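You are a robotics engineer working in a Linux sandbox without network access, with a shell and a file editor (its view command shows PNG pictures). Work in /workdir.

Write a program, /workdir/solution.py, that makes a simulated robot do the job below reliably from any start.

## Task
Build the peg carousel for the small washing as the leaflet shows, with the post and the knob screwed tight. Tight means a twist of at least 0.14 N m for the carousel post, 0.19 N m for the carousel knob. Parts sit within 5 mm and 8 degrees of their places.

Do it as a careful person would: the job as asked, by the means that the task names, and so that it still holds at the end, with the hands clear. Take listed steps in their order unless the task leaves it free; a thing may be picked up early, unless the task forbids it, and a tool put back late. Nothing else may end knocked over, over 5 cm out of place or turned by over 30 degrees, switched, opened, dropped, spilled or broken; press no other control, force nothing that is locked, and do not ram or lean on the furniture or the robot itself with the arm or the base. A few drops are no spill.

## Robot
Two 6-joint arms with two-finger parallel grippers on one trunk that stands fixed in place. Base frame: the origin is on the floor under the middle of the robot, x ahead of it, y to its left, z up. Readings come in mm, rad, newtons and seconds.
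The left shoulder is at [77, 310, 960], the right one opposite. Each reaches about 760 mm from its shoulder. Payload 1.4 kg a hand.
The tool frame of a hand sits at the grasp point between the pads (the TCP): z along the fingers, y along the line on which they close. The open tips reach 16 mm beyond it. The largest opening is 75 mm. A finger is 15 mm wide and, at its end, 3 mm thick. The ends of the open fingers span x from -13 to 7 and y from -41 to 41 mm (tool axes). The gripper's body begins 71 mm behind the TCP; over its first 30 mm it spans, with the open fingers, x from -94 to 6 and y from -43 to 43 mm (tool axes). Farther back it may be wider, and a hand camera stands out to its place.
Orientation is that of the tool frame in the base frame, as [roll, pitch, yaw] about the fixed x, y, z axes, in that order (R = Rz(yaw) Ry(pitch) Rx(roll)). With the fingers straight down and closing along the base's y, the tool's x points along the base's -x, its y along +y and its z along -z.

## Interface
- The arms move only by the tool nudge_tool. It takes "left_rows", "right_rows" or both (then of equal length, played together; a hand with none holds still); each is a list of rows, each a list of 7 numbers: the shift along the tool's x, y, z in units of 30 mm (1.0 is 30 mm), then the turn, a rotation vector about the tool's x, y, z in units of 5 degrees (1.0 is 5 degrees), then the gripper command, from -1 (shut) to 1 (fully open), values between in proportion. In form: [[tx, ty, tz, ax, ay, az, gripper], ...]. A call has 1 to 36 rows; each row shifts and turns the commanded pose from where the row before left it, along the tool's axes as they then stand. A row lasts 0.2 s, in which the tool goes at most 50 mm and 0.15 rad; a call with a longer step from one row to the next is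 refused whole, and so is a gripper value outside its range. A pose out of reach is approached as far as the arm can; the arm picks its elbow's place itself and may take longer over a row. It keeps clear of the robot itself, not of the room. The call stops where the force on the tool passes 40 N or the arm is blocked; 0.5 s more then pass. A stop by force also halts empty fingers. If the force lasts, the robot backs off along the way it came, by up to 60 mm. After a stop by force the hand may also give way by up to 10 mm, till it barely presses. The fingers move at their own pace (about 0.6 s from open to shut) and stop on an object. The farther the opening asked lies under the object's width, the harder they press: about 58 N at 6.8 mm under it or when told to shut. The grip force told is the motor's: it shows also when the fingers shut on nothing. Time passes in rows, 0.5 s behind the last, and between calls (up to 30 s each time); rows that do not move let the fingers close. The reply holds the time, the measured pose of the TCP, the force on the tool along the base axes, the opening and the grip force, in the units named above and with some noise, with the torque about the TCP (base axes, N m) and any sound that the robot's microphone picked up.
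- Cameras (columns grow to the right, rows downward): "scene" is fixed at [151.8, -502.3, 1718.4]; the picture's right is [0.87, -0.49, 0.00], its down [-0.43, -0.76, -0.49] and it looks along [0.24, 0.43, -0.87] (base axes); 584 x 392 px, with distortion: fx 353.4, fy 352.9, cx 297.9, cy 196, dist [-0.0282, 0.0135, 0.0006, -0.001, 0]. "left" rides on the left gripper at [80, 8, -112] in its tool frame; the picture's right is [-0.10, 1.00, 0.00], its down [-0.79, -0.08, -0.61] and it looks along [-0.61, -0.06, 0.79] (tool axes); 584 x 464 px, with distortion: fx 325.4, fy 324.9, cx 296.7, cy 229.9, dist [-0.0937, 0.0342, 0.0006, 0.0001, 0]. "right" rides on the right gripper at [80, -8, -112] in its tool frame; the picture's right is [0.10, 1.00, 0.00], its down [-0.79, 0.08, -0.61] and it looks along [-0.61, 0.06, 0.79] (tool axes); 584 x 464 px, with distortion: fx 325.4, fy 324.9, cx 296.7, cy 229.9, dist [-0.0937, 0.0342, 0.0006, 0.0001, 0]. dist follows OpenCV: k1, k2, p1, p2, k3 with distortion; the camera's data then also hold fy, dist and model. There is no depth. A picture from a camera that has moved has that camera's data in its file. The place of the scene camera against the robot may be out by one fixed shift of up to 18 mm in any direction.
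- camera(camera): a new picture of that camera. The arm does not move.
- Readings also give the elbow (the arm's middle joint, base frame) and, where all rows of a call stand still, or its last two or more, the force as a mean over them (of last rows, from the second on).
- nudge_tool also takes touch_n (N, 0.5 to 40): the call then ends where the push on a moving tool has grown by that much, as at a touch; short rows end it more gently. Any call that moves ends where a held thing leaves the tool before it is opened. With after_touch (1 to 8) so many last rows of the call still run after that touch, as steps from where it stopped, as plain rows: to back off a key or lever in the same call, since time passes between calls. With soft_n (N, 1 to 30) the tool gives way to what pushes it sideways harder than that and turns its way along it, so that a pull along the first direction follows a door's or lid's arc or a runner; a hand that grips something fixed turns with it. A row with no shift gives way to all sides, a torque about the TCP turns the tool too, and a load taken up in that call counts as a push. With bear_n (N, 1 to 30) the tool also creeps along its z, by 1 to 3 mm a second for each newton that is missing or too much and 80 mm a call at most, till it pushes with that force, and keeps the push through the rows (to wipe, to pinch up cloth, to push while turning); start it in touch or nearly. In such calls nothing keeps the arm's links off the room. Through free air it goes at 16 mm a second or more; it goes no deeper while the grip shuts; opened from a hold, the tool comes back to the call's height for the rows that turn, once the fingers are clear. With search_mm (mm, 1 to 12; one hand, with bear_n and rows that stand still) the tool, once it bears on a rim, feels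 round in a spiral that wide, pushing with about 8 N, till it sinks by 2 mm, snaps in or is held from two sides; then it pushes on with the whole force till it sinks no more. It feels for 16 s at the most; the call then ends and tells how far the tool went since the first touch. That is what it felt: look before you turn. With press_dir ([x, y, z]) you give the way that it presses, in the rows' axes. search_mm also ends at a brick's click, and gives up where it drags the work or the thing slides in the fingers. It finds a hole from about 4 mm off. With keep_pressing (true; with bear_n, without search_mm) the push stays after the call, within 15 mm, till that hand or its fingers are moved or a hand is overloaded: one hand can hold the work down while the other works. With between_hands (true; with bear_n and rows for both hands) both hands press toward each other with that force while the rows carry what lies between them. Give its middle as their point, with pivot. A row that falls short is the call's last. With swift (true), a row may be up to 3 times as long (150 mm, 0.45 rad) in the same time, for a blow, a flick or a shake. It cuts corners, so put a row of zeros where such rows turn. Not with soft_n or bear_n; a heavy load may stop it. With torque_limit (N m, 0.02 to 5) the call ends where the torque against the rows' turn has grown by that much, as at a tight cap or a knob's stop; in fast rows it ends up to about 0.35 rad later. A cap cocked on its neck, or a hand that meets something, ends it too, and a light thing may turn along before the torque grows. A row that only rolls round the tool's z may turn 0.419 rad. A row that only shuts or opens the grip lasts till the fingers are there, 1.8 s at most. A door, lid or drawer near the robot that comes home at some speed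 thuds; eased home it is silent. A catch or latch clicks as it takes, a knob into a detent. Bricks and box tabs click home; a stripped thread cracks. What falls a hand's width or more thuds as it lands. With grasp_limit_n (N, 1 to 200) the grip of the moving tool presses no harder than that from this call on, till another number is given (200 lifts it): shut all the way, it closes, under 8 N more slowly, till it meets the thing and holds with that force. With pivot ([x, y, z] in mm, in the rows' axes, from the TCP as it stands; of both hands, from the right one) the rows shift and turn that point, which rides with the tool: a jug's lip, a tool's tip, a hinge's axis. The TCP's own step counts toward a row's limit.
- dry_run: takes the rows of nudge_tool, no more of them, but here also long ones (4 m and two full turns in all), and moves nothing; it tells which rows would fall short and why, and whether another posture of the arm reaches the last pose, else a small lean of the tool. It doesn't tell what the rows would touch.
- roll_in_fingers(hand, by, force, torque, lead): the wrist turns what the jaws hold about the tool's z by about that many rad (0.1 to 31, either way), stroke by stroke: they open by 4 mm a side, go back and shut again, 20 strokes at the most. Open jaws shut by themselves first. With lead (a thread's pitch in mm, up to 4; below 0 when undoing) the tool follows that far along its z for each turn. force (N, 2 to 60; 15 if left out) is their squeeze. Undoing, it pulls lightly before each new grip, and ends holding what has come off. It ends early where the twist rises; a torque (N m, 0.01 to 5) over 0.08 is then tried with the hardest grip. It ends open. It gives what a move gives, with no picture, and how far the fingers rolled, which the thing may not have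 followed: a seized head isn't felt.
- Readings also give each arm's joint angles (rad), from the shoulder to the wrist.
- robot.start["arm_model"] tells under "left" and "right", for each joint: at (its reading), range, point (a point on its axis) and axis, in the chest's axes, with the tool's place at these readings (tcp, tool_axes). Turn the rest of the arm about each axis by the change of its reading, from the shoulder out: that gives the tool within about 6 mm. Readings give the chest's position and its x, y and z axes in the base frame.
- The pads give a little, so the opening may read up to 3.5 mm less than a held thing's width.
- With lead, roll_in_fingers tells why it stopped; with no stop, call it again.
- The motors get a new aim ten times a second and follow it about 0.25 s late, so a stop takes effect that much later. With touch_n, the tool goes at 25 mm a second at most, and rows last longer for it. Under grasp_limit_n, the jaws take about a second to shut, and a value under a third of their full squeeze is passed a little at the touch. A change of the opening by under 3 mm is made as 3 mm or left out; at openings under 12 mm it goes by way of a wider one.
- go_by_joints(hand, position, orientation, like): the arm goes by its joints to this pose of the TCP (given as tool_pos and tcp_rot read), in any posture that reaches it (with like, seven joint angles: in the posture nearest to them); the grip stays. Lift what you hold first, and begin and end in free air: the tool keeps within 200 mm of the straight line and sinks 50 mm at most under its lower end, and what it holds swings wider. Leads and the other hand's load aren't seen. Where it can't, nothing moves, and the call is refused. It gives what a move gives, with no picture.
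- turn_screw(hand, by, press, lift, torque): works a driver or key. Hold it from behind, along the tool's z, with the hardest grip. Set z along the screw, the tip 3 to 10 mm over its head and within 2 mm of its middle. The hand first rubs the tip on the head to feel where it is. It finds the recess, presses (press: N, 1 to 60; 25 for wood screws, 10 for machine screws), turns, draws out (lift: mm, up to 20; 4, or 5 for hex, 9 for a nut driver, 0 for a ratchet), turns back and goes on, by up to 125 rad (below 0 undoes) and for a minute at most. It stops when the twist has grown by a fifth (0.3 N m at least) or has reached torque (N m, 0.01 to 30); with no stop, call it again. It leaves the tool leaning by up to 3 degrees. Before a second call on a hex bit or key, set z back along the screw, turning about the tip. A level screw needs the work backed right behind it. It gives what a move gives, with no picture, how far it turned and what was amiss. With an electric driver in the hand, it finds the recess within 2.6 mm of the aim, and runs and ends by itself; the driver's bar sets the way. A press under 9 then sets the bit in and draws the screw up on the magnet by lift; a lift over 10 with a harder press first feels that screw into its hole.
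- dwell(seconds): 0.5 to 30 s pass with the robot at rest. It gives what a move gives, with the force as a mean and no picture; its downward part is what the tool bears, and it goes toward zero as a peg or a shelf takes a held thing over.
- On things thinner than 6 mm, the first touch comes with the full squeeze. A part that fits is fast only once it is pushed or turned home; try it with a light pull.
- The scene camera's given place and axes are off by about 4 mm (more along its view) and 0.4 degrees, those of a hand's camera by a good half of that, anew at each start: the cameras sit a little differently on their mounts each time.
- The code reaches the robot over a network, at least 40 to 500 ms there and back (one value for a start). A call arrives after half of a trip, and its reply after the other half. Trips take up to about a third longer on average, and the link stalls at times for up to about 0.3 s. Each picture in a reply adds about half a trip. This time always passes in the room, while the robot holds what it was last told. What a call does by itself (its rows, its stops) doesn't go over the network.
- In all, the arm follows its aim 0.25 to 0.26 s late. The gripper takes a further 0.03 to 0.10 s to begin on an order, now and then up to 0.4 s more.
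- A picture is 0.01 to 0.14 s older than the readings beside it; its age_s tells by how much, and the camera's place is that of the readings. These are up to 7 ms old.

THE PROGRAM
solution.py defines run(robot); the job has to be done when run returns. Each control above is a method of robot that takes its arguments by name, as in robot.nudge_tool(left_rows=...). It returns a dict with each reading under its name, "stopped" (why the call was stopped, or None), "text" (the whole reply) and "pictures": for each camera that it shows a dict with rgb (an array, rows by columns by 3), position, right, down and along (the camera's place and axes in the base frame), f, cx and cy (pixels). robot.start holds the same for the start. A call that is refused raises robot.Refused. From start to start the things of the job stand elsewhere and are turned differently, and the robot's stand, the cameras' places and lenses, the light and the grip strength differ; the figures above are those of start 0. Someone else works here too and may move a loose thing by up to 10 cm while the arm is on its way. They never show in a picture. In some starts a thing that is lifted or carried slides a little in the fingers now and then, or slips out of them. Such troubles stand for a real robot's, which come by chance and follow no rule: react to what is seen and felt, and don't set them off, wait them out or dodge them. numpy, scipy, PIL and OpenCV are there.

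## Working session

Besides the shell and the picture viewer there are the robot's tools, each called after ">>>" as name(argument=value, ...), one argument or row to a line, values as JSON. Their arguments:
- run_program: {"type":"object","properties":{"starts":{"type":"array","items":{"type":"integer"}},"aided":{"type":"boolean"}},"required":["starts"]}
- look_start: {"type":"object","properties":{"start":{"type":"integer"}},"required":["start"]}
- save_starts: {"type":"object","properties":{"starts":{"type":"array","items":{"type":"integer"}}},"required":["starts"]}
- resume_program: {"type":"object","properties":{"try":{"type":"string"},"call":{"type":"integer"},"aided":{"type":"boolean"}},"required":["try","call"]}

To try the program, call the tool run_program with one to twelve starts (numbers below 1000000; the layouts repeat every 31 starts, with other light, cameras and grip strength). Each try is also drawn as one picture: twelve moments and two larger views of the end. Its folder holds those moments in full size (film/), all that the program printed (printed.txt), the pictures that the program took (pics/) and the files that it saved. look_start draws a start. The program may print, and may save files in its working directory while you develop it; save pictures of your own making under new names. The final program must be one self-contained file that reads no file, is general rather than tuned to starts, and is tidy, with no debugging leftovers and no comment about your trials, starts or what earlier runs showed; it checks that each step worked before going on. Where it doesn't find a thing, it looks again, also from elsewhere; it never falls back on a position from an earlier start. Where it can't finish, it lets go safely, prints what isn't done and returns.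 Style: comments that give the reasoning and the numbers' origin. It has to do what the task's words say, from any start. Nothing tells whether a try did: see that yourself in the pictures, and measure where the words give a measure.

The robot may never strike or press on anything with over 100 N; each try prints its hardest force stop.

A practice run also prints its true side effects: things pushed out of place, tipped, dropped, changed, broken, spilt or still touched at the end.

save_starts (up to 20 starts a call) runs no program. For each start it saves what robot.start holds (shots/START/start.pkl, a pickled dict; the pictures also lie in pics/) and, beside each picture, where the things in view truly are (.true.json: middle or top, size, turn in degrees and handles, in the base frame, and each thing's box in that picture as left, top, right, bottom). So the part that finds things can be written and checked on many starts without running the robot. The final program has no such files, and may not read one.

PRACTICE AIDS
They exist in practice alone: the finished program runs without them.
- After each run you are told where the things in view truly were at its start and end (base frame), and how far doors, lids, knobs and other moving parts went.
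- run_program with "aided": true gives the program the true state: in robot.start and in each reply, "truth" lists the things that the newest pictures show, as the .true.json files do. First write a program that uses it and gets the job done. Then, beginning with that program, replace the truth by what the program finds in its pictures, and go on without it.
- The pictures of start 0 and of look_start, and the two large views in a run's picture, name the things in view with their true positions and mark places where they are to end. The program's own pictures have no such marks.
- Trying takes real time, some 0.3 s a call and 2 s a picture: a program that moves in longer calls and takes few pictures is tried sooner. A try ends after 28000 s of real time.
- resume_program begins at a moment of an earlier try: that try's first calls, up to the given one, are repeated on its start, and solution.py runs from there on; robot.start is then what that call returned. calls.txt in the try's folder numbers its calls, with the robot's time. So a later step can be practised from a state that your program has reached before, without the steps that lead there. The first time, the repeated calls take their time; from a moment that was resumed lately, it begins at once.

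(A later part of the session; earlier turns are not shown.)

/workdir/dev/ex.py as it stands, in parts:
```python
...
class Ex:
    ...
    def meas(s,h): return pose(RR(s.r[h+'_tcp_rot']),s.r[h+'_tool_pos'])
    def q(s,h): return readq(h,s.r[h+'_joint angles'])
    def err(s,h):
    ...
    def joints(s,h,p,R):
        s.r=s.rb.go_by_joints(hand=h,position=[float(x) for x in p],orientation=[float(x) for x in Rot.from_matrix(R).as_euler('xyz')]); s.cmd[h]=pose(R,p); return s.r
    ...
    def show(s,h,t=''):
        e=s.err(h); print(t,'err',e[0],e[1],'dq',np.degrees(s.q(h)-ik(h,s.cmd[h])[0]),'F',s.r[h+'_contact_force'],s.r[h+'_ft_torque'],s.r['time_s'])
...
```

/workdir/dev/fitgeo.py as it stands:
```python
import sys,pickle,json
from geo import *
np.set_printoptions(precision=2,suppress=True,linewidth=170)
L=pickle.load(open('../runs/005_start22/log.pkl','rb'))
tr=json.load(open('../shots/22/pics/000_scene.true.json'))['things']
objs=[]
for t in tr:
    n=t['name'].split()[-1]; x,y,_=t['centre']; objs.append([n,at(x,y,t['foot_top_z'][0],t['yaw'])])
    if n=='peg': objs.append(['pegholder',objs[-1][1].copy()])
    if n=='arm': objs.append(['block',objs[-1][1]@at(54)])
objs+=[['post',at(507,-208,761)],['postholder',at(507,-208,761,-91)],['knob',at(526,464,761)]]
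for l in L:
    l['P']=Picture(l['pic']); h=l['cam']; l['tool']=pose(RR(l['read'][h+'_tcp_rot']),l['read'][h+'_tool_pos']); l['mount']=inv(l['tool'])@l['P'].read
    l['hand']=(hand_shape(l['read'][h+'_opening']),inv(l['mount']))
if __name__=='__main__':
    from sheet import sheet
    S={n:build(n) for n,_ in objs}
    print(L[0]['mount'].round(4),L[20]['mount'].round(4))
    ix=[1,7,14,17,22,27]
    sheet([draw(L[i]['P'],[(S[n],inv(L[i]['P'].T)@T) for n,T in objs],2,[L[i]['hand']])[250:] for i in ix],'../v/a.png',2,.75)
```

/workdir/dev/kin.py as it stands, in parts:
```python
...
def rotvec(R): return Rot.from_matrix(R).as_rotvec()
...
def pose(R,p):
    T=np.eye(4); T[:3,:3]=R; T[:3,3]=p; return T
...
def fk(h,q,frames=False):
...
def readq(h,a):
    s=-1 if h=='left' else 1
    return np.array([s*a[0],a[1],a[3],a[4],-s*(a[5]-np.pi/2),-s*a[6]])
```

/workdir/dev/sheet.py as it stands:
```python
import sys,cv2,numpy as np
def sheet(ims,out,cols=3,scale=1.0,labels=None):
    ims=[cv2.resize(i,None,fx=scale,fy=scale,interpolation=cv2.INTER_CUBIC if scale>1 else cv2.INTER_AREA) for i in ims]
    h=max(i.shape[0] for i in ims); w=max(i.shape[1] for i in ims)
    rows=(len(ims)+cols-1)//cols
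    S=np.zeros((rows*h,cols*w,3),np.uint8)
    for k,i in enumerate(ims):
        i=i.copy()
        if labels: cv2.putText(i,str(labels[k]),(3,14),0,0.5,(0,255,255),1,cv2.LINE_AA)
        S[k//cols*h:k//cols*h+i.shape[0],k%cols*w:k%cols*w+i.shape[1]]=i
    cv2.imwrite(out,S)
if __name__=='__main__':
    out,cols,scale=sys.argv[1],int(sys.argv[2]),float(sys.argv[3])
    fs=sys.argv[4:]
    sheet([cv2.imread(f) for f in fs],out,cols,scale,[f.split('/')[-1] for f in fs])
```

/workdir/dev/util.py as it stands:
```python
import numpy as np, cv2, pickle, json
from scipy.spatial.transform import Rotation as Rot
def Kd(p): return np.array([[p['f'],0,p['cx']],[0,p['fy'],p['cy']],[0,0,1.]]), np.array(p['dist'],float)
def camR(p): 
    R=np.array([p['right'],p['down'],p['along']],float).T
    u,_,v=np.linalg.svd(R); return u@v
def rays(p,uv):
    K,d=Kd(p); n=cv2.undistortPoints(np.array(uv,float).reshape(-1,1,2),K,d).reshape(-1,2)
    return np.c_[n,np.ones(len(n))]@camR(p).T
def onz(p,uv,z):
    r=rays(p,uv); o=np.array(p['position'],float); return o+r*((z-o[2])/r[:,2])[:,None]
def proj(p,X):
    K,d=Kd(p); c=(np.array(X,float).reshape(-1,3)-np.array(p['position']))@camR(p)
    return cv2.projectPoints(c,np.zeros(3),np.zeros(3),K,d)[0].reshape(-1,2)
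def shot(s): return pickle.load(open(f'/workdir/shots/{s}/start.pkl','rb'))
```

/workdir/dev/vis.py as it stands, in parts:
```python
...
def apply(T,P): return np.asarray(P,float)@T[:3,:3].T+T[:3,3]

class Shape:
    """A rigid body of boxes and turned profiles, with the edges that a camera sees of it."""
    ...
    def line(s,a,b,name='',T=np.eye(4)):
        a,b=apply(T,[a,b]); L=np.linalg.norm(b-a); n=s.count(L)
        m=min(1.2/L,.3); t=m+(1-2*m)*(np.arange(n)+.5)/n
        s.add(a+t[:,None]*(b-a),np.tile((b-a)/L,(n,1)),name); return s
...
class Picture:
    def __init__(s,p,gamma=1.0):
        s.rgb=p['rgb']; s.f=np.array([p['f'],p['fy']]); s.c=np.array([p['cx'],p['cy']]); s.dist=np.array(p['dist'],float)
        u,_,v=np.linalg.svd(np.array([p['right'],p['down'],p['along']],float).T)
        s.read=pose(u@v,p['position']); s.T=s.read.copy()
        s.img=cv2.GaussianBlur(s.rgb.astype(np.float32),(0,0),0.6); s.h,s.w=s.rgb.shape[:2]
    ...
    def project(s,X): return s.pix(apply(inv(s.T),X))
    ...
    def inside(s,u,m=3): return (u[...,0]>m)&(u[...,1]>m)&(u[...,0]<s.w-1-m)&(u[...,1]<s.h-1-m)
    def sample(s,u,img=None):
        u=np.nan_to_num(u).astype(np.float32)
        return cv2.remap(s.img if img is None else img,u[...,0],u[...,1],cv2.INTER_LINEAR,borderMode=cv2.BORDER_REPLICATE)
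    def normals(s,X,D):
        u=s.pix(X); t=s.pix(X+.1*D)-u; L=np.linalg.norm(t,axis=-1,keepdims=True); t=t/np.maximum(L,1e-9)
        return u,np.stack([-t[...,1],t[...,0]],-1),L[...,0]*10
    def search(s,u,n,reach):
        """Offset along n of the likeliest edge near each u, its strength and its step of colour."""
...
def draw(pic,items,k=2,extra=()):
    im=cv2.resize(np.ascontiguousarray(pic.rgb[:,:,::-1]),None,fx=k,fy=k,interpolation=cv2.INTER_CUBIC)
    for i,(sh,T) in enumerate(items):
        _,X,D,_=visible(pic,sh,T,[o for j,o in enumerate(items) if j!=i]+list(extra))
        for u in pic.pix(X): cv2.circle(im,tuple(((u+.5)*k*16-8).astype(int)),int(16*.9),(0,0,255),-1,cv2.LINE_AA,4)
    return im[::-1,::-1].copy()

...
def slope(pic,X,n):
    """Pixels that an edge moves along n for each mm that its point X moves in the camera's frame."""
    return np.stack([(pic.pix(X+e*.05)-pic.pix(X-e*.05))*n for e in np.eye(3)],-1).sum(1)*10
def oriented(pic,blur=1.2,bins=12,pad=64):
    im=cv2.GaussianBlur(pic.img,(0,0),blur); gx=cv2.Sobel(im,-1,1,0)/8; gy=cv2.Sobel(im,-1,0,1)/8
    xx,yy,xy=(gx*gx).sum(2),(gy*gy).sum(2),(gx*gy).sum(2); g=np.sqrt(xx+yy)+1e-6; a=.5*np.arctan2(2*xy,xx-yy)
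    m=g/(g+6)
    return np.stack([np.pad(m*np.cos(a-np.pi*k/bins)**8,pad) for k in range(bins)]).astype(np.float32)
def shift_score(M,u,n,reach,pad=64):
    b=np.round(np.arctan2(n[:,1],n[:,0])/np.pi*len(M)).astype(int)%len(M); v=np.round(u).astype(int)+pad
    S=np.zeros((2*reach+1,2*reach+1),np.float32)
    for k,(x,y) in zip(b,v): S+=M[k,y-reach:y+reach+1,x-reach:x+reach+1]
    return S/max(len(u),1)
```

```bash
cd /workdir/dev; cat > fing.py <<'E'
from util import *; from vis import *; from sheet import sheet
np.set_printoptions(precision=2,suppress=True,linewidth=170)
out=[]
for h in ('left','right'):
    M=[];ims=[]
    for s in range(31):
        d=shot(s); P=Picture(d['pictures'][h]); T=pose(RR(d[h+'_tcp_rot']),d[h+'_tool_pos']); m=inv(T)@P.read; M.append(m); ims.append(P.rgb)
    M=np.array(M); R=Rot.from_matrix(M[:,:3,:3]); print(h,M[:,:3,3].mean(0),M[:,:3,3].std(0),np.degrees((R.mean().inv()*R).as_rotvec().std(0)),R.mean().as_matrix().round(4).tolist())
    print(set((round(shot(s)['pictures'][h]['cx'],1),round(shot(s)['pictures'][h]['cy'],1),tuple(shot(s)['pictures'][h]['dist'])) for s in range(31)).__len__())
    im=np.mean(ims,0); out.append((((im/255)**.6)*255).astype(np.uint8)[::-1,::-1,::-1][60:310,20:560])
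L=pickle.load(open('../runs/005_start22/log.pkl','rb'))
for i in (27,34): out.append((((L[i]['pic']['rgb']/255)**.5)*255).astype(np.uint8)[::-1,::-1,::-1][60:310,20:560])
sheet(out,'../v/a.png',2,1.6)
E
python3 fing.py
```

```text
left [  79.61    7.8  -111.6 ] [0.53 0.57 0.17] [0.04 0.07 0.06] [[-0.0979, -0.7871, -0.6091], [0.9952, -0.0772, -0.0602], [0.0004, -0.612, 0.7908]]
1
right [  79.52   -7.68 -112.77] [0.69 0.75 0.2 ] [0.05 0.07 0.06] [[0.0974, -0.7872, -0.6089], [0.9952, 0.0772, 0.0593], [0.0003, -0.6118, 0.791]]
1
```

View /workdir/v/a.png

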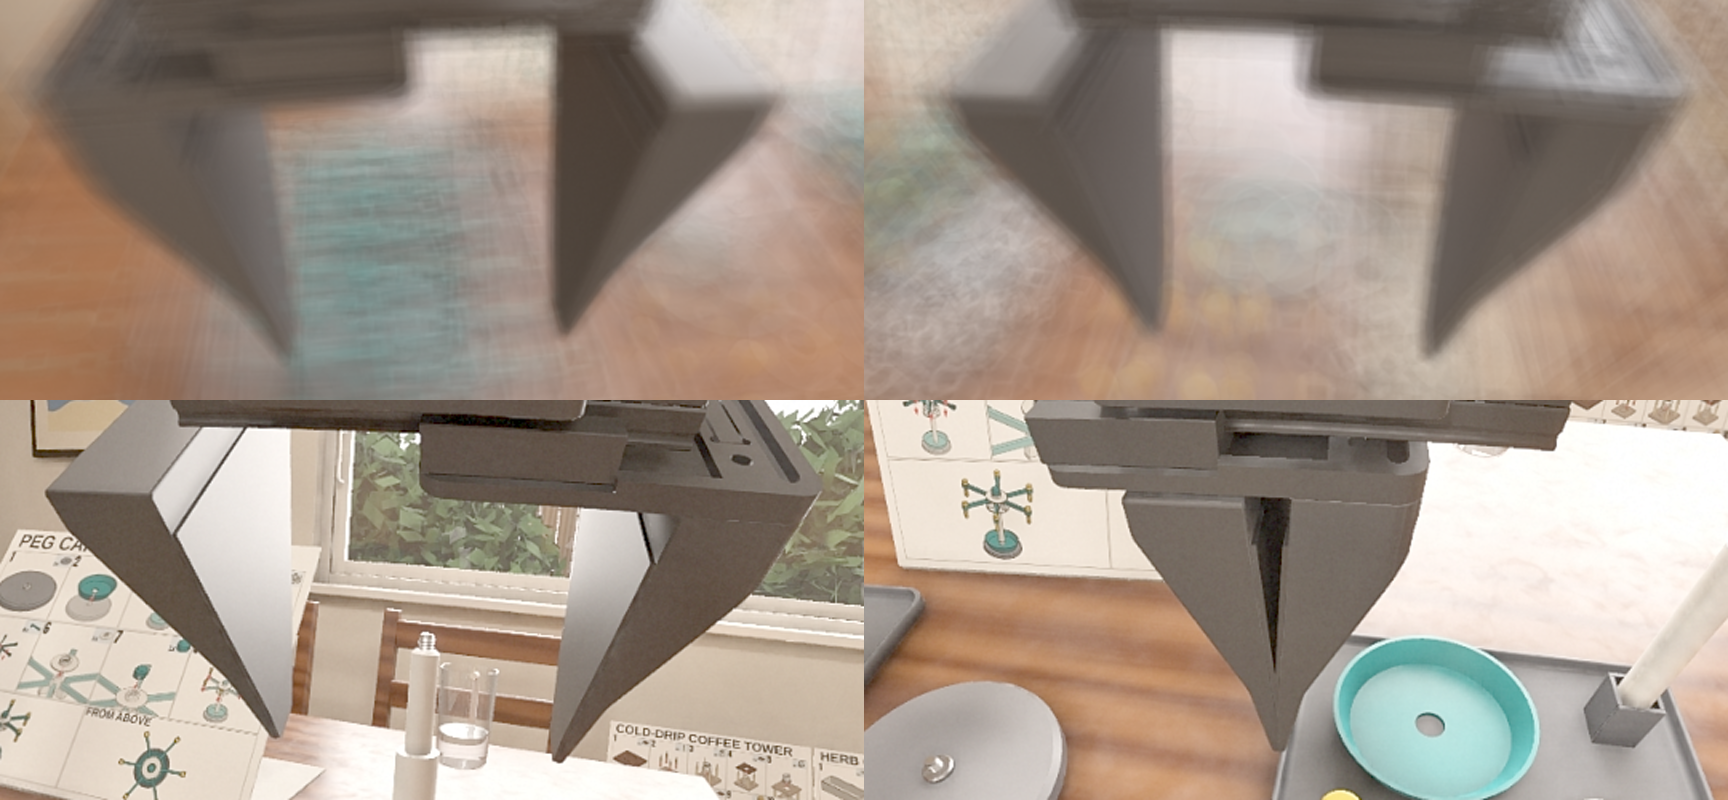

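```bash
cd /workdir/dev; python3 - <<'E'
from fitgeo import *
for h in ('left','right'):
    M=np.array([l['mount'] for l in L[:31] if l['cam']==h]); R=Rot.from_matrix(M[:,:3,:3]); print(h,M[:,:3,3].mean(0),M[:,:3,3].std(0),np.degrees((R.mean().inv()*R).as_rotvec().std(0)))
    E=np.array([(lambda D:np.r_[D[:3,3],np.degrees(rotvec(D[:3,:3]))])(inv(fk(h,readq(h,l['read'][h+'_joint angles'])))@l['tool']) for l in L[:31] if l['cam']==h]); print(E.mean(0),E.std(0))
    print(M[:8,:3,3].T)
# finger outline in a picture with a bright background, laid on the planes of the finger's faces
for i in (27,25,3,1):
  l=L[i]; P=l['P']; P.T=l['mount']; g=cv2.GaussianBlur(P.rgb.astype(np.float32),(0,0),.6)
  from sheet import sheet
l=L[25]; P=l['P']; ims=[]
for (plane,val) in ((0,7),(1,37.5),(1,-37.5)):
    a,z=np.meshgrid(np.arange(-80,80,.2) if plane==0 else np.arange(-45,15,.2),np.arange(-65,25,.2))
    X=np.stack([0*a+val,a,z] if plane==0 else [a,0*a+val,z],-1)
    im=(((P.sample(P.project(X),P.rgb)/255)**.5)*255).astype(np.uint8)[:,:,::-1].copy()
    for k in range(0,im.shape[1],50): im[::5,k]=(0,0,255); cv2.putText(im,'%d'%round(a[0,k]),(k,445),0,.4,(255,0,0))
    for k in range(25,450,50): im[k,::5]=(0,0,255); cv2.putText(im,'%d'%round(z[k,0]),(0,k),0,.4,(255,0,0))
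    ims.append(im)
cv2.imwrite('../v/a.png',np.hstack(ims))
E
```

```text
left [  79.85    7.51 -111.7 ] [0.31 0.48 0.14] [0.05 0.05 0.05]
[-0.06 -0.08 -0.15  0.01 -0.02 -0.01] [0.34 0.21 0.26 0.06 0.05 0.06]
[[  79.99   79.74   79.88   79.38   79.97   79.54   79.81   79.63]
 [   7.05    7.44    8.03    6.98    6.95    7.21    7.61    7.22]
 [-111.63 -111.76 -111.91 -111.55 -111.91 -111.45 -111.57 -111.74]]
right [  79.86   -7.28 -112.74] [0.35 0.3  0.19] [0.03 0.05 0.03]
[ 0.03  0.    0.12  0.01  0.02 -0.  ] [0.27 0.25 0.2  0.04 0.04 0.06]
[[  80.52   80.46   79.25   80.17   79.88   79.95   79.56   79.7 ]
 [  -7.39   -7.56   -7.04   -8.08   -7.41   -7.26   -7.07   -7.48]
 [-112.66 -112.57 -112.53 -112.94 -112.67 -112.73 -112.69 -112.69]]
```

View /workdir/v/a.png

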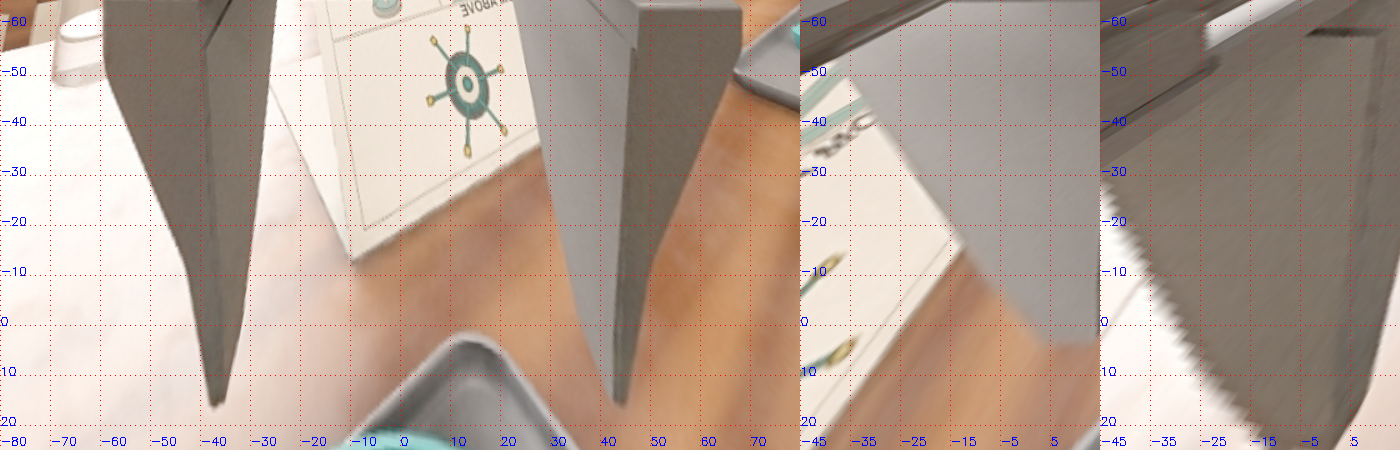

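```bash
cd /workdir/dev; cat > fing2.py <<'E'
from util import *; from vis import *; from sheet import sheet
np.set_printoptions(precision=2,suppress=True,linewidth=170)
g=np.array([6,2.8,6,6.5, 6,8.5,6,20.5, -4,-24, 0,0, 6,6, 16.])
def build(g):
    s=Shape(); s.counts=[10,12,14,16,2]*2
    for sg in (-1,1):
        f=lambda x,y,z:(x,sg*(37.5+y),z)
        s.line(f(g[0],g[1],14),f(g[2],g[3],-9),'A').line(f(g[4],g[5],-17),f(g[6],g[7],-47),'B').line(f(g[8],g[10],12),f(g[9],g[11],-25),'C').line(f(g[12],g[10],12),f(g[13],g[11],-40),'E').line(f(g[0],0,g[14]),f(g[0],2.5,g[14]),'D')
    return s
pics=[]
for h in ('left','right'):
    for s in range(31):
        d=shot(s); P=Picture(d['pictures'][h]); T=pose(RR(d[h+'_tcp_rot']),d[h+'_tool_pos']); P.read=inv(T)@P.read; P.T=P.read.copy(); pics.append(P)
        sh=build(g); M=oriented(P,1.2); best=[]
        for dz in (-4,-2,0,2,4):
            Ci=pose(np.eye(3),[0,0,dz])@inv(P.T); u,n,_=P.normals(apply(Ci,sh.P),sh.D@Ci[:3,:3].T); S=shift_score(M,u,n,18); y,x=np.unravel_index(S.argmax(),S.shape); best.append((S.max(),np.array([(x-18)*125/325,(y-18)*125/325,dz])))
        P.T=P.T@pose(np.eye(3),-max(best,key=lambda a:a[0])[1])
N=len(g)+6*len(pics); g0=g.copy()
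for reach in (5,5,4,4,3,3,2,2,2):
    sh=build(g); dP=[(build(g+.01*e).P-sh.P)/.01 for e in np.eye(len(g))]; H=np.zeros((N,N)); b=np.zeros(N); R=[]
    for c,P in enumerate(pics):
        Ci=inv(P.T); X=apply(Ci,sh.P); u,n,Ln=P.normals(X,sh.D@Ci[:3,:3].T); off,st,_=P.search(u,n,reach); J=slope(P,X,n)
        A=np.c_[np.array([((J@Ci[:3,:3])*d).sum(1) for d in dP]).T,J,np.cross(X,J)]; w=np.clip(st/12,0,1)/(1+(off/(reach/3))**2); R.append((off,w))
        cols=np.r_[np.arange(len(g)),len(g)+6*c+np.arange(6)]; H[np.ix_(cols,cols)]+=A.T@(A*w[:,None]); b[cols]+=A.T@(w*off)
        E=inv(P.read)@P.T; pw=np.array([1/2.**2]*3+[1/.004**2]*3)*.3; k=cols[-6:]; H[k,k]+=pw; b[k]+=pw*np.r_[E[:3,3],rotvec(E[:3,:3])]
    H[np.arange(len(g)),np.arange(len(g))]+=.05; d=np.linalg.solve(H,b); g+=d[:len(g)]
    for c,P in enumerate(pics): x=d[len(g)+6*c:][:6]; P.T=P.T@inv(pose(rot(x[3:]),x[:3]))
R=np.array(R); print(g); print([(sh.names[i],np.sqrt((R[:,0]**2*R[:,1])[:,sh.id==i].sum()/R[:,1][:,sh.id==i].sum()).round(2),R[:,1][:,sh.id==i].mean().round(2)) for i in range(10)])
E=np.array([np.r_[P.T[:3,3]-P.read[:3,3],np.degrees(rotvec(P.T[:3,:3]@P.read[:3,:3].T))] for P in pics]); print(E[:31].mean(0),E[31:].mean(0),E.std(0),np.abs(E).max(0),E[22],E[53]); print(np.sort(R[:,1].mean(1))[:8])
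sheet([draw(P,[(sh,inv(P.T))],2)[200:620,100:1060] for P in (pics[0],pics[53])],'../v/a.png',2,.9)
E
python3 fing2.py
```

```text
[  8.17   1.54   8.55   5.37   8.88   6.92   9.33  18.92  -2.38 -37.34  -1.2    0.8    7.99   9.55  12.15]
[('A', np.float64(0.14), np.float64(0.95)), ('B', np.float64(0.13), np.float64(0.94)), ('C', np.float64(0.32), np.float64(0.8)), ('E', np.float64(0.34), np.float64(0.57)), ('D', np.float64(0.16), np.float64(0.95)), ('A', np.float64(0.16), np.float64(0.93)), ('B', np.float64(0.11), np.float64(0.96)), ('C', np.float64(0.32), np.float64(0.79)), ('E', np.float64(0.3), np.float64(0.63)), ('D', np.float64(0.21), np.float64(0.89))]
[ 0.04 -0.6  -0.65 -0.17 -0.05 -0.16] [-0.03  0.27  0.76  0.02  0.06  0.03] [2.01 1.58 2.16 0.16 0.14 0.18] [4.88 4.3  5.24 0.39 0.32 0.42] [ 1.69  1.16 -1.19 -0.32  0.09 -0.27] [-2.93 -2.58  2.46  0.06 -0.04 -0.03]
[0.65 0.7  0.7  0.7  0.71 0.72 0.73 0.73]Traceback (most recent call last):
  File "/workdir/dev/fing2.py", line 30, in <module>
    sheet([draw(P,[(sh,inv(P.T))],2)[200:620,100:1060] for P in (pics[0],pics[53])],'../v/a.png',2,.9)
           ~~~~^^^^^^^^^^^^^^^^^^^^^
  File "/workdir/dev/vis.py", line 136, in draw
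    _,X,D,_=visible(pic,sh,T,[o for j,o in enumerate(items) if j!=i]+list(extra))
            ~~~~~~~^^^^^^^^^^^^^^^^^^^^^^^^^^^^^^^^^^^^^^^^^^^^^^^^^^^^^^^^^^^^^^
  File "/workdir/dev/vis.py", line 123, in visible
    H=apply(T,sh.hull)
  File "/workdir/dev/vis.py", line 5, in apply
    def apply(T,P): return np.asarray(P,float)@T[:3,:3].T+T[:3,3]
                           ~~~~~~~~~~~~~~~~~~~^~~~~~~~~~~
ValueError: matmul: Input operand 1 has a mismatch in its core dimension 0, with gufunc signature (n?,k),(k,m?)->(n?,m?) (size 3 is different from 0)
```

View /workdir/v/a.png

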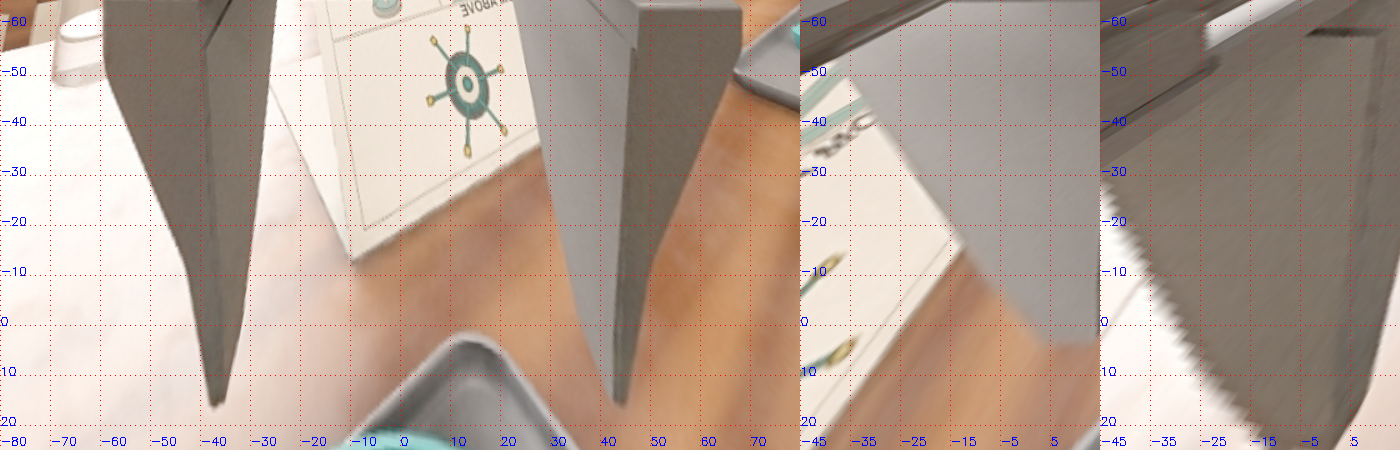

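```bash
cd /workdir/dev; sed -i 's/^sheet(\[draw.*$//; s/H\[np.arange(len(g)),np.arange(len(g))\]+=.05;/H[np.arange(len(g)),np.arange(len(g))]+=.05; H[14,14]+=1e3; b[14]+=1e3*(15.7-g[14]);/; s/f(g\[9\],g\[11\],-25)/f(g[9],g[11],-8)/' fing2.py; sed -i 's/-4,-24,/-4,-15,/' fing2.py; python3 fing2.py | cut -c1-400
python3 - <<'E'
from fitgeo import *
Ts,objs,G=pickle.load(open('b2.pkl','rb'))
for l,T in zip(L,Ts): l['P'].T=T
hub=[T for n,T in objs if n=='hub'][0]; arms=[T for n,T in objs if n=='arm']; A=arms[0].copy(); A[:3,3]=np.mean([a[:3,3] for a in arms],0)
ims=[]
for F,ix,xs,ys in ((hub,(15,17),(-220,110),(-100,320)),(A,(5,9),(-200,180),(-200,240))):
  for i in ix:
    P=L[i]['P']; a,b=np.meshgrid(np.arange(*xs),np.arange(ys[1],ys[0],-1)); X=apply(F,np.stack([a,b,0*a+9.],-1)); u=P.project(X)
    im=P.sample(u,P.rgb)[:,:,::-1]*P.inside(u)[...,None]; im=im.astype(np.uint8).copy()
    for k in np.flatnonzero(a[0]%50==0): im[::5,k]=(0,0,255); cv2.putText(im,'%d'%a[0,k],(k,10),0,.35,(0,255,255))
    for k in np.flatnonzero(b[:,0]%50==0): im[k,::5]=(0,0,255); cv2.putText(im,'%d'%b[k,0],(0,k),0,.35,(0,255,255))
    ims.append(im)
from sheet import sheet
sheet(ims,'../v/a.png',4,1.1)
E
```

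```text
[  5.97   3.49   6.31   7.27   7.09   9.05   8.1   20.38  -9.72 -29.92   0.38   1.54   5.39   8.29  15.7 ]
[('A', np.float64(0.12), np.float64(0.96)), ('B', np.float64(0.13), np.float64(0.94)), ('C', np.float64(0.25), np.float64(0.87)), ('E', np.float64(0.28), np.float64(0.59)), ('D', np.float64(0.27), np.float64(0.85)), ('A', np.float64(0.14), np.float64(0.95)), ('B', np.float64(0.12), np.float64(0.95)), ('C', np.float64(0.26), np.float64(0.84)), ('E', np.float64(0.25), np.float64(0.66)), ('D', np.flo
[ 0.03 -0.67 -0.65 -0.3  -0.05 -0.2 ] [-0.03  0.28  0.77  0.11  0.05  0.07] [2.04 1.6  2.27 0.25 0.13 0.2 ] [4.95 4.52 5.65 0.51 0.27 0.48] [ 1.72  1.09 -1.28 -0.47  0.1  -0.31] [-2.98 -2.5   2.56  0.19 -0.05  0.05]
[0.68 0.7  0.7  0.71 0.71 0.73 0.73 0.73]
```

View /workdir/v/a.png

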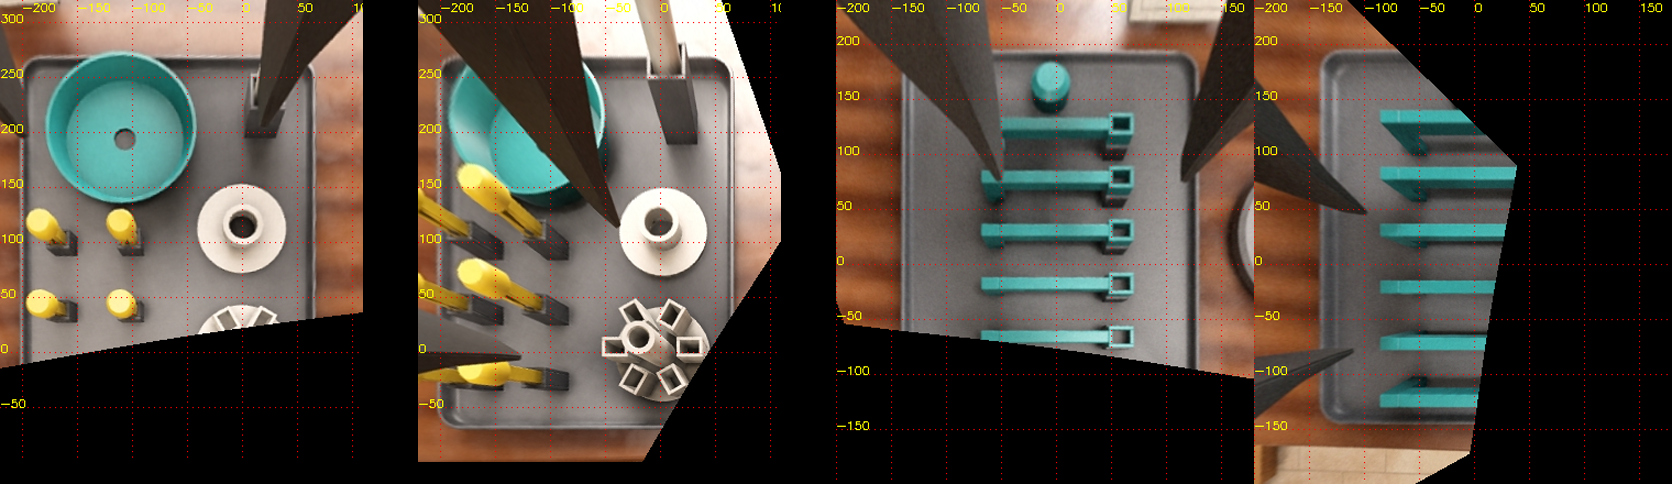

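```bash
mkdir -p /workdir/dev/src; cd /workdir/dev/src; cat > a_geometry.py <<'E'
"""Builds the peg carousel in the leaflet's order: dish, post, hub, arms, clamp disc, knob, pegs.

The fits leave 0.5 to 0.8 mm a side, while the hands lie some millimetres and degrees from where
they are read. So the edges of the parts' known shapes are fitted to every picture of the hand
cameras, and one Kalman filter holds the places of all parts together with the errors of both arms.
Lengths are in mm; angles are in degrees where a name or a comment doesn't say rad.
"""
import itertools

import cv2
import numpy as np
from scipy.spatial import ConvexHull
from scipy.spatial.transform import Rotation


class Trouble(Exception):
    """A step did not work out."""


# ------------------------------------------------------------------------------------- poses

UP = np.array([0.0, 0.0, 1.0])
DEG = np.pi / 180


def rot(v):
    return cv2.Rodrigues(np.array(v, float))[0]


def rotvec(R):
    return Rotation.from_matrix(R).as_rotvec()


def pose(R=np.eye(3), p=(0, 0, 0)):
    T = np.eye(4)
    T[:3, :3], T[:3, 3] = R, p
    return T


def at(x=0, y=0, z=0, yaw=0):
    return pose(rot(UP * yaw * DEG), (x, y, z))


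def turn(x=0, y=0, z=0):
    return pose(rot(np.array([x, y, z]) * DEG))


def inv(T):
    return pose(T[:3, :3].T, -T[:3, :3].T @ T[:3, 3])


def apply(T, points):
    return np.asarray(points, float) @ T[:3, :3].T + T[:3, 3]


def moved(T, shift):
    return pose(T[:3, :3], T[:3, 3] + shift)


def raised(T, height):
    return moved(T, UP * height)


def from_step(d):
    """The pose of a step: three mm and a rotation vector in rad."""
    return pose(rot(d[3:]), d[:3])


def to_step(T):
    return np.r_[T[:3, 3], rotvec(T[:3, :3])]


def skew(v):
    return np.array([[0, -v[2], v[1]], [v[2], 0, -v[0]], [-v[1], v[0], 0]])


def adjoint(T):
    """Turns a small step in the frame T into the same step in the frame around it."""
    A = np.zeros((6, 6))
    A[:3, :3] = A[3:, 3:] = T[:3, :3]
    A[:3, 3:] = skew(T[:3, 3]) @ T[:3, :3]
    return A


def spread(mm, degrees):
    """The covariance of a step, from its standard deviations along and about the three axes."""
    return np.diag(np.r_[np.ones(3) * mm, np.ones(3) * DEG * degrees] ** 2)


def wrap(angle, period=360):
    return (angle + period / 2) % period - period / 2


def bearing(v):
    return np.arctan2(v[1], v[0]) / DEG


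def yaw_of(T):
    return bearing(T[:3, 0])


def tilt_of(T):
    return np.arccos(np.clip(T[2, 2], -1, 1)) / DEG


def apart(A, B):
    """The level distance of two poses."""
    return float(np.hypot(*(A[:2, 3] - B[:2, 3])))


def upright(T):
    return at(*T[:3, 3], yaw_of(T))


def pointing(heading, pitch=0, lean=0):
    """A tool that points down with its camera looking along heading, pitched ahead and leant aside."""
    return turn(z=heading) @ turn(y=-pitch) @ turn(x=lean) @ pose(np.diag([-1.0, 1, -1]))


def between(A, B, mm=30, degrees=6):
    """The poses on the straight way from A to B, without A."""
    shift, spin = B[:3, 3] - A[:3, 3], rotvec(A[:3, :3].T @ B[:3, :3])
    n = int(max(1, np.ceil(np.linalg.norm(shift) / mm), np.ceil(np.linalg.norm(spin) / DEG / degrees)))
    return [pose(A[:3, :3] @ rot(spin * i / n), A[:3, 3] + shift * i / n) for i in range(1, n + 1)]


# -------------------------------------------------------------------------------- kinematics
# The lengths and ranges are those of robot.start["arm_model"], the same for both arms. The joints
# are counted here as heading, shoulder, elbow, wrist pitch, wrist yaw and roll, in rad.

BASES = {"left": np.array([60.0, 300, 960]), "right": np.array([60.0, -300, 960])}
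SHOULDER_OUT, UPPER_ARM, FOREARM, WRIST_LINK, ELBOW_ZERO = 20.0, 264.0, 252.24, 74.0, 0.2401
WRIST_TO_TCP = np.array([44.0, 0, 166.3])
JOINT_LOW = np.array([-2.5, -1.535, 0.42, -1.535, -1.535, -2.059])  # 0.42: 2 mm short of full stretch
JOINT_HIGH = np.array([2.5, 2.059, 3.05, 1.535, 1.535, 2.059])


def joints_for(side, T):
    """The joint angles for a tool pose; the elbow comes out straight where it is out of reach."""
    R = T[:3, :3]
    wrist = T[:3, 3] - R @ WRIST_TO_TCP - BASES[side]
    heading = np.arctan2(wrist[1], wrist[0])
    c, s = np.cos(heading), np.sin(heading)
    out, left = np.array([c, s, 0]), np.array([-s, c, 0])
    link = np.arctan2(R[:, 2] @ out, R[2, 2]) % (2 * np.pi)
    r = wrist @ out - SHOULDER_OUT - WRIST_LINK * np.sin(link)
    z = wrist[2] - WRIST_LINK * np.cos(link)
    bend = np.arccos(max(-1, min(1, (r * r + z * z - UPPER_ARM ** 2 - FOREARM ** 2) / (2 * UPPER_ARM * FOREARM))))
    shoulder = np.arctan2(r, z) - np.arctan2(FOREARM * np.sin(bend), UPPER_ARM + FOREARM * np.cos(bend))
    yaw_axis = np.cos(link) * out - np.sin(link) * UP
    return np.array([heading, shoulder, bend + ELBOW_ZERO, link - shoulder - bend - ELBOW_ZERO,
                     np.arcsin(max(-1, min(1, R[:, 2] @ left))), np.arctan2(R[:, 1] @ yaw_axis, R[:, 0] @ yaw_axis)])


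def chain(side, q):
    """The tool pose, a point on each joint's axis and the axes."""
    c, s = np.cos(q[0]), np.sin(q[0])
    out, left = np.array([c, s, 0]), np.array([-s, c, 0])
    link = q[1] + q[2] + q[3]

    def along(angle):
        return np.sin(angle) * out + np.cos(angle) * UP

    shoulder = BASES[side] + SHOULDER_OUT * out
    elbow = shoulder + UPPER_ARM * along(q[1])
    pitch = elbow + FOREARM * along(q[1] + q[2] - ELBOW_ZERO)
    wrist = pitch + WRIST_LINK * along(link)
    yaw_axis = along(link + np.pi / 2)
    z = np.cos(q[4]) * along(link) + np.sin(q[4]) * left
    y = np.cos(q[4]) * left - np.sin(q[4]) * along(link)
    c, s = np.cos(q[5]), np.sin(q[5])
    R = np.array([c * yaw_axis - s * y, c * y + s * yaw_axis, z]).T
    return (pose(R, wrist + R @ WRIST_TO_TCP), np.array([BASES[side], shoulder, elbow, pitch, wrist, wrist]),
            np.array([UP, left, left, left, -yaw_axis, -z]))


def joint_room(q):
    """How far (rad) the joint nearest to its end is from it; below 0 the pose can't be reached."""
    return float(min((q - JOINT_LOW).min(), (JOINT_HIGH - q).min()))


def weight_torques(T, points, axes):
    """The joints' torques (N m) from rough link masses (kg); the filter scales them to the sag."""
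    centres = np.array([(points[1] + points[2]) / 2, (points[2] + points[3]) / 2, (points[3] + points[4]) / 2,
                        points[4], apply(T, (-35, 0, -85))])
    carried = np.triu(np.ones((6, 6)))[:, 1:] * [1.2, 1.0, 0.45, 0.35, 0.7]
    lever = carried @ centres - carried.sum(1)[:, None] * points
    return 9.81e-3 * (lever[:, 0] * axes[:, 1] - lever[:, 1] * axes[:, 0])
E
cat > b_shapes.py <<'E'


# ------------------------------------------------------------------------------------ shapes

class Shape:
    """A rigid body of boxes and turned profiles, with the edges that a camera sees of it."""

    def __init__(self, colour=None, spacing=2.5):
        self.colour, self.spacing = colour, spacing
        self.points, self.tangents = np.zeros((0, 3)), np.zeros((0, 3))
        self.corners = np.zeros((0, 3))  # they enclose the body
        self.core = np.zeros((0, 3))  # points within it, which show its colour from any side
        self.boxes, self.hulls, self.cones = [], [], np.zeros((0, 4))

    def line(self, a, b, T=np.eye(4)):
        a, b = apply(T, [a, b])
        length = np.linalg.norm(b - a)
        n = max(2, round(length / self.spacing))
        end = min(1.2 / length, 0.3)  # corners are blurred, so the samples keep away from them
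        t = end + (1 - 2 * end) * (np.arange(n) + 0.5) / n
        self.points = np.r_[self.points, a + t[:, None] * (b - a)]
        self.tangents = np.r_[self.tangents, np.tile((b - a) / length, (n, 1))]
        return self

    def rect(self, x0, x1, width, z, T=np.eye(4), sides=range(4)):
        c = [(x0, -width / 2, z), (x1, -width / 2, z), (x1, width / 2, z), (x0, width / 2, z)]
        for i in sides:
            self.line(c[i], c[(i + 1) % 4], T)
        return self

    def uprights(self, xs, width, z0, z1, T=np.eye(4)):
        for x, y in itertools.product(xs, (-width / 2, width / 2)):
            self.line((x, y, z0), (x, y, z1), T)
        return self

    def hull(self, corners, margin=0.0):
        planes = np.unique(ConvexHull(corners).equations.round(6), axis=0)
        self.hulls.append(np.c_[planes[:, :3], margin - planes[:, 3]])
        corners = np.array(corners, float)
        self.corners = np.r_[self.corners, corners + 2 * margin * np.sign(corners - corners.mean(0))]
        return self

    def box(self, x0, x1, y0, y1, z0, z1, T=np.eye(4)):
        half = np.array([x1 - x0, y1 - y0, z1 - z0]) / 2
        self.boxes.append((inv(T @ at(x0 + half[0], y0 + half[1], z0 + half[2])), half))
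        normals = np.r_[np.eye(3), -np.eye(3)] @ T[:3, :3].T
        self.hulls.append(np.c_[normals, np.array([x1, y1, z1, -x0, -y0, -z0]) + normals @ T[:3, 3]])
        self.corners = np.r_[self.corners, apply(T, list(itertools.product((x0, x1), (y0, y1), (z0, z1))))]
        return self

    def socket(self, T, length, width, wall, z0, z1, lower_edges=True):
        """Four walls round a hole of that length and width."""
        a, b = length / 2, width / 2
        for s in (-1, 1):
            self.box(*sorted((s * a, s * (a + wall))), -b - wall, b + wall, z0, z1, T)
            self.box(-a, a, *sorted((s * b, s * (b + wall))), z0, z1, T)
        self.rect(-a, a, width, z1, T)
        for z in (z1, z0) if lower_edges else (z1,):
            self.rect(-a - wall, a + wall, width + 2 * wall, z, T)
        return self.uprights((-a - wall, a + wall), width + 2 * wall, z0, z1, T)

    def turned(self, profile, faint=()):
        """A body of revolution from (radius, height) corners; faint ones give no edge."""
        for i, (r, z) in enumerate(profile):
            if r > 0 and i not in faint:
                a = np.linspace(0, 2 * np.pi, max(8, round(2 * np.pi * r / self.spacing)), endpoint=False)
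                self.points = np.r_[self.points, np.c_[r * np.cos(a), r * np.sin(a), z + 0 * a]]
                self.tangents = np.r_[self.tangents, np.c_[-np.sin(a), np.cos(a), 0 * a]]
            a = np.arange(8) * np.pi / 4
            self.corners = np.r_[self.corners, np.c_[1.09 * r * np.cos(a), 1.09 * r * np.sin(a), z + 0 * a]]
        self.cones = np.r_[self.cones, np.c_[profile[:-1], profile[1:]]]
        return self

    def cored(self, *segments):
        """Adds core points along lines, or round circles given as (radius, height)."""
        for s in segments:
            if np.ndim(s) == 1:
                a = np.linspace(0, 2 * np.pi, 24, endpoint=False)
                self.core = np.r_[self.core, np.c_[s[0] * np.cos(a), s[0] * np.sin(a), s[1] + 0 * a]]
            else:
                self.core = np.r_[self.core, np.linspace(s[0], s[1], 2 + int(np.linalg.norm(np.subtract(*s)) / 4))]
        return self

    def edges(self, eye):
        """Points and tangents of all edges, with the outline of round sides as seen from eye."""
        points, tangents = [self.points], [self.tangents]
        distance, direction = max(np.hypot(eye[0], eye[1]), 1e-6), np.arctan2(eye[1], eye[0])
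        for r0, z0, r1, z1 in self.cones[self.cones[:, 3] - self.cones[:, 1] > 2.5]:
            k = (r1 - r0) / (z1 - z0)
            c = (r0 + k * (eye[2] - z0)) / distance
            if abs(c) < 1:
                n = max(2, round((z1 - z0) / self.spacing))
                z = z0 + (z1 - z0) * (np.arange(n) + 0.5) / n
                r = r0 + k * (z - z0)
                for a in direction + np.array([-1, 1]) * np.arccos(c):
                    points.append(np.c_[r * np.cos(a), r * np.sin(a), z])
                    tangents.append(np.tile(np.array([k * np.cos(a), k * np.sin(a), 1]) / np.hypot(k, 1), (n, 1)))
        return np.concatenate(points), np.concatenate(tangents)

    def hides(self, eye, points, slack=0.6):
        """Which points the body hides from eye; a point within slack of its surface stays seen."""
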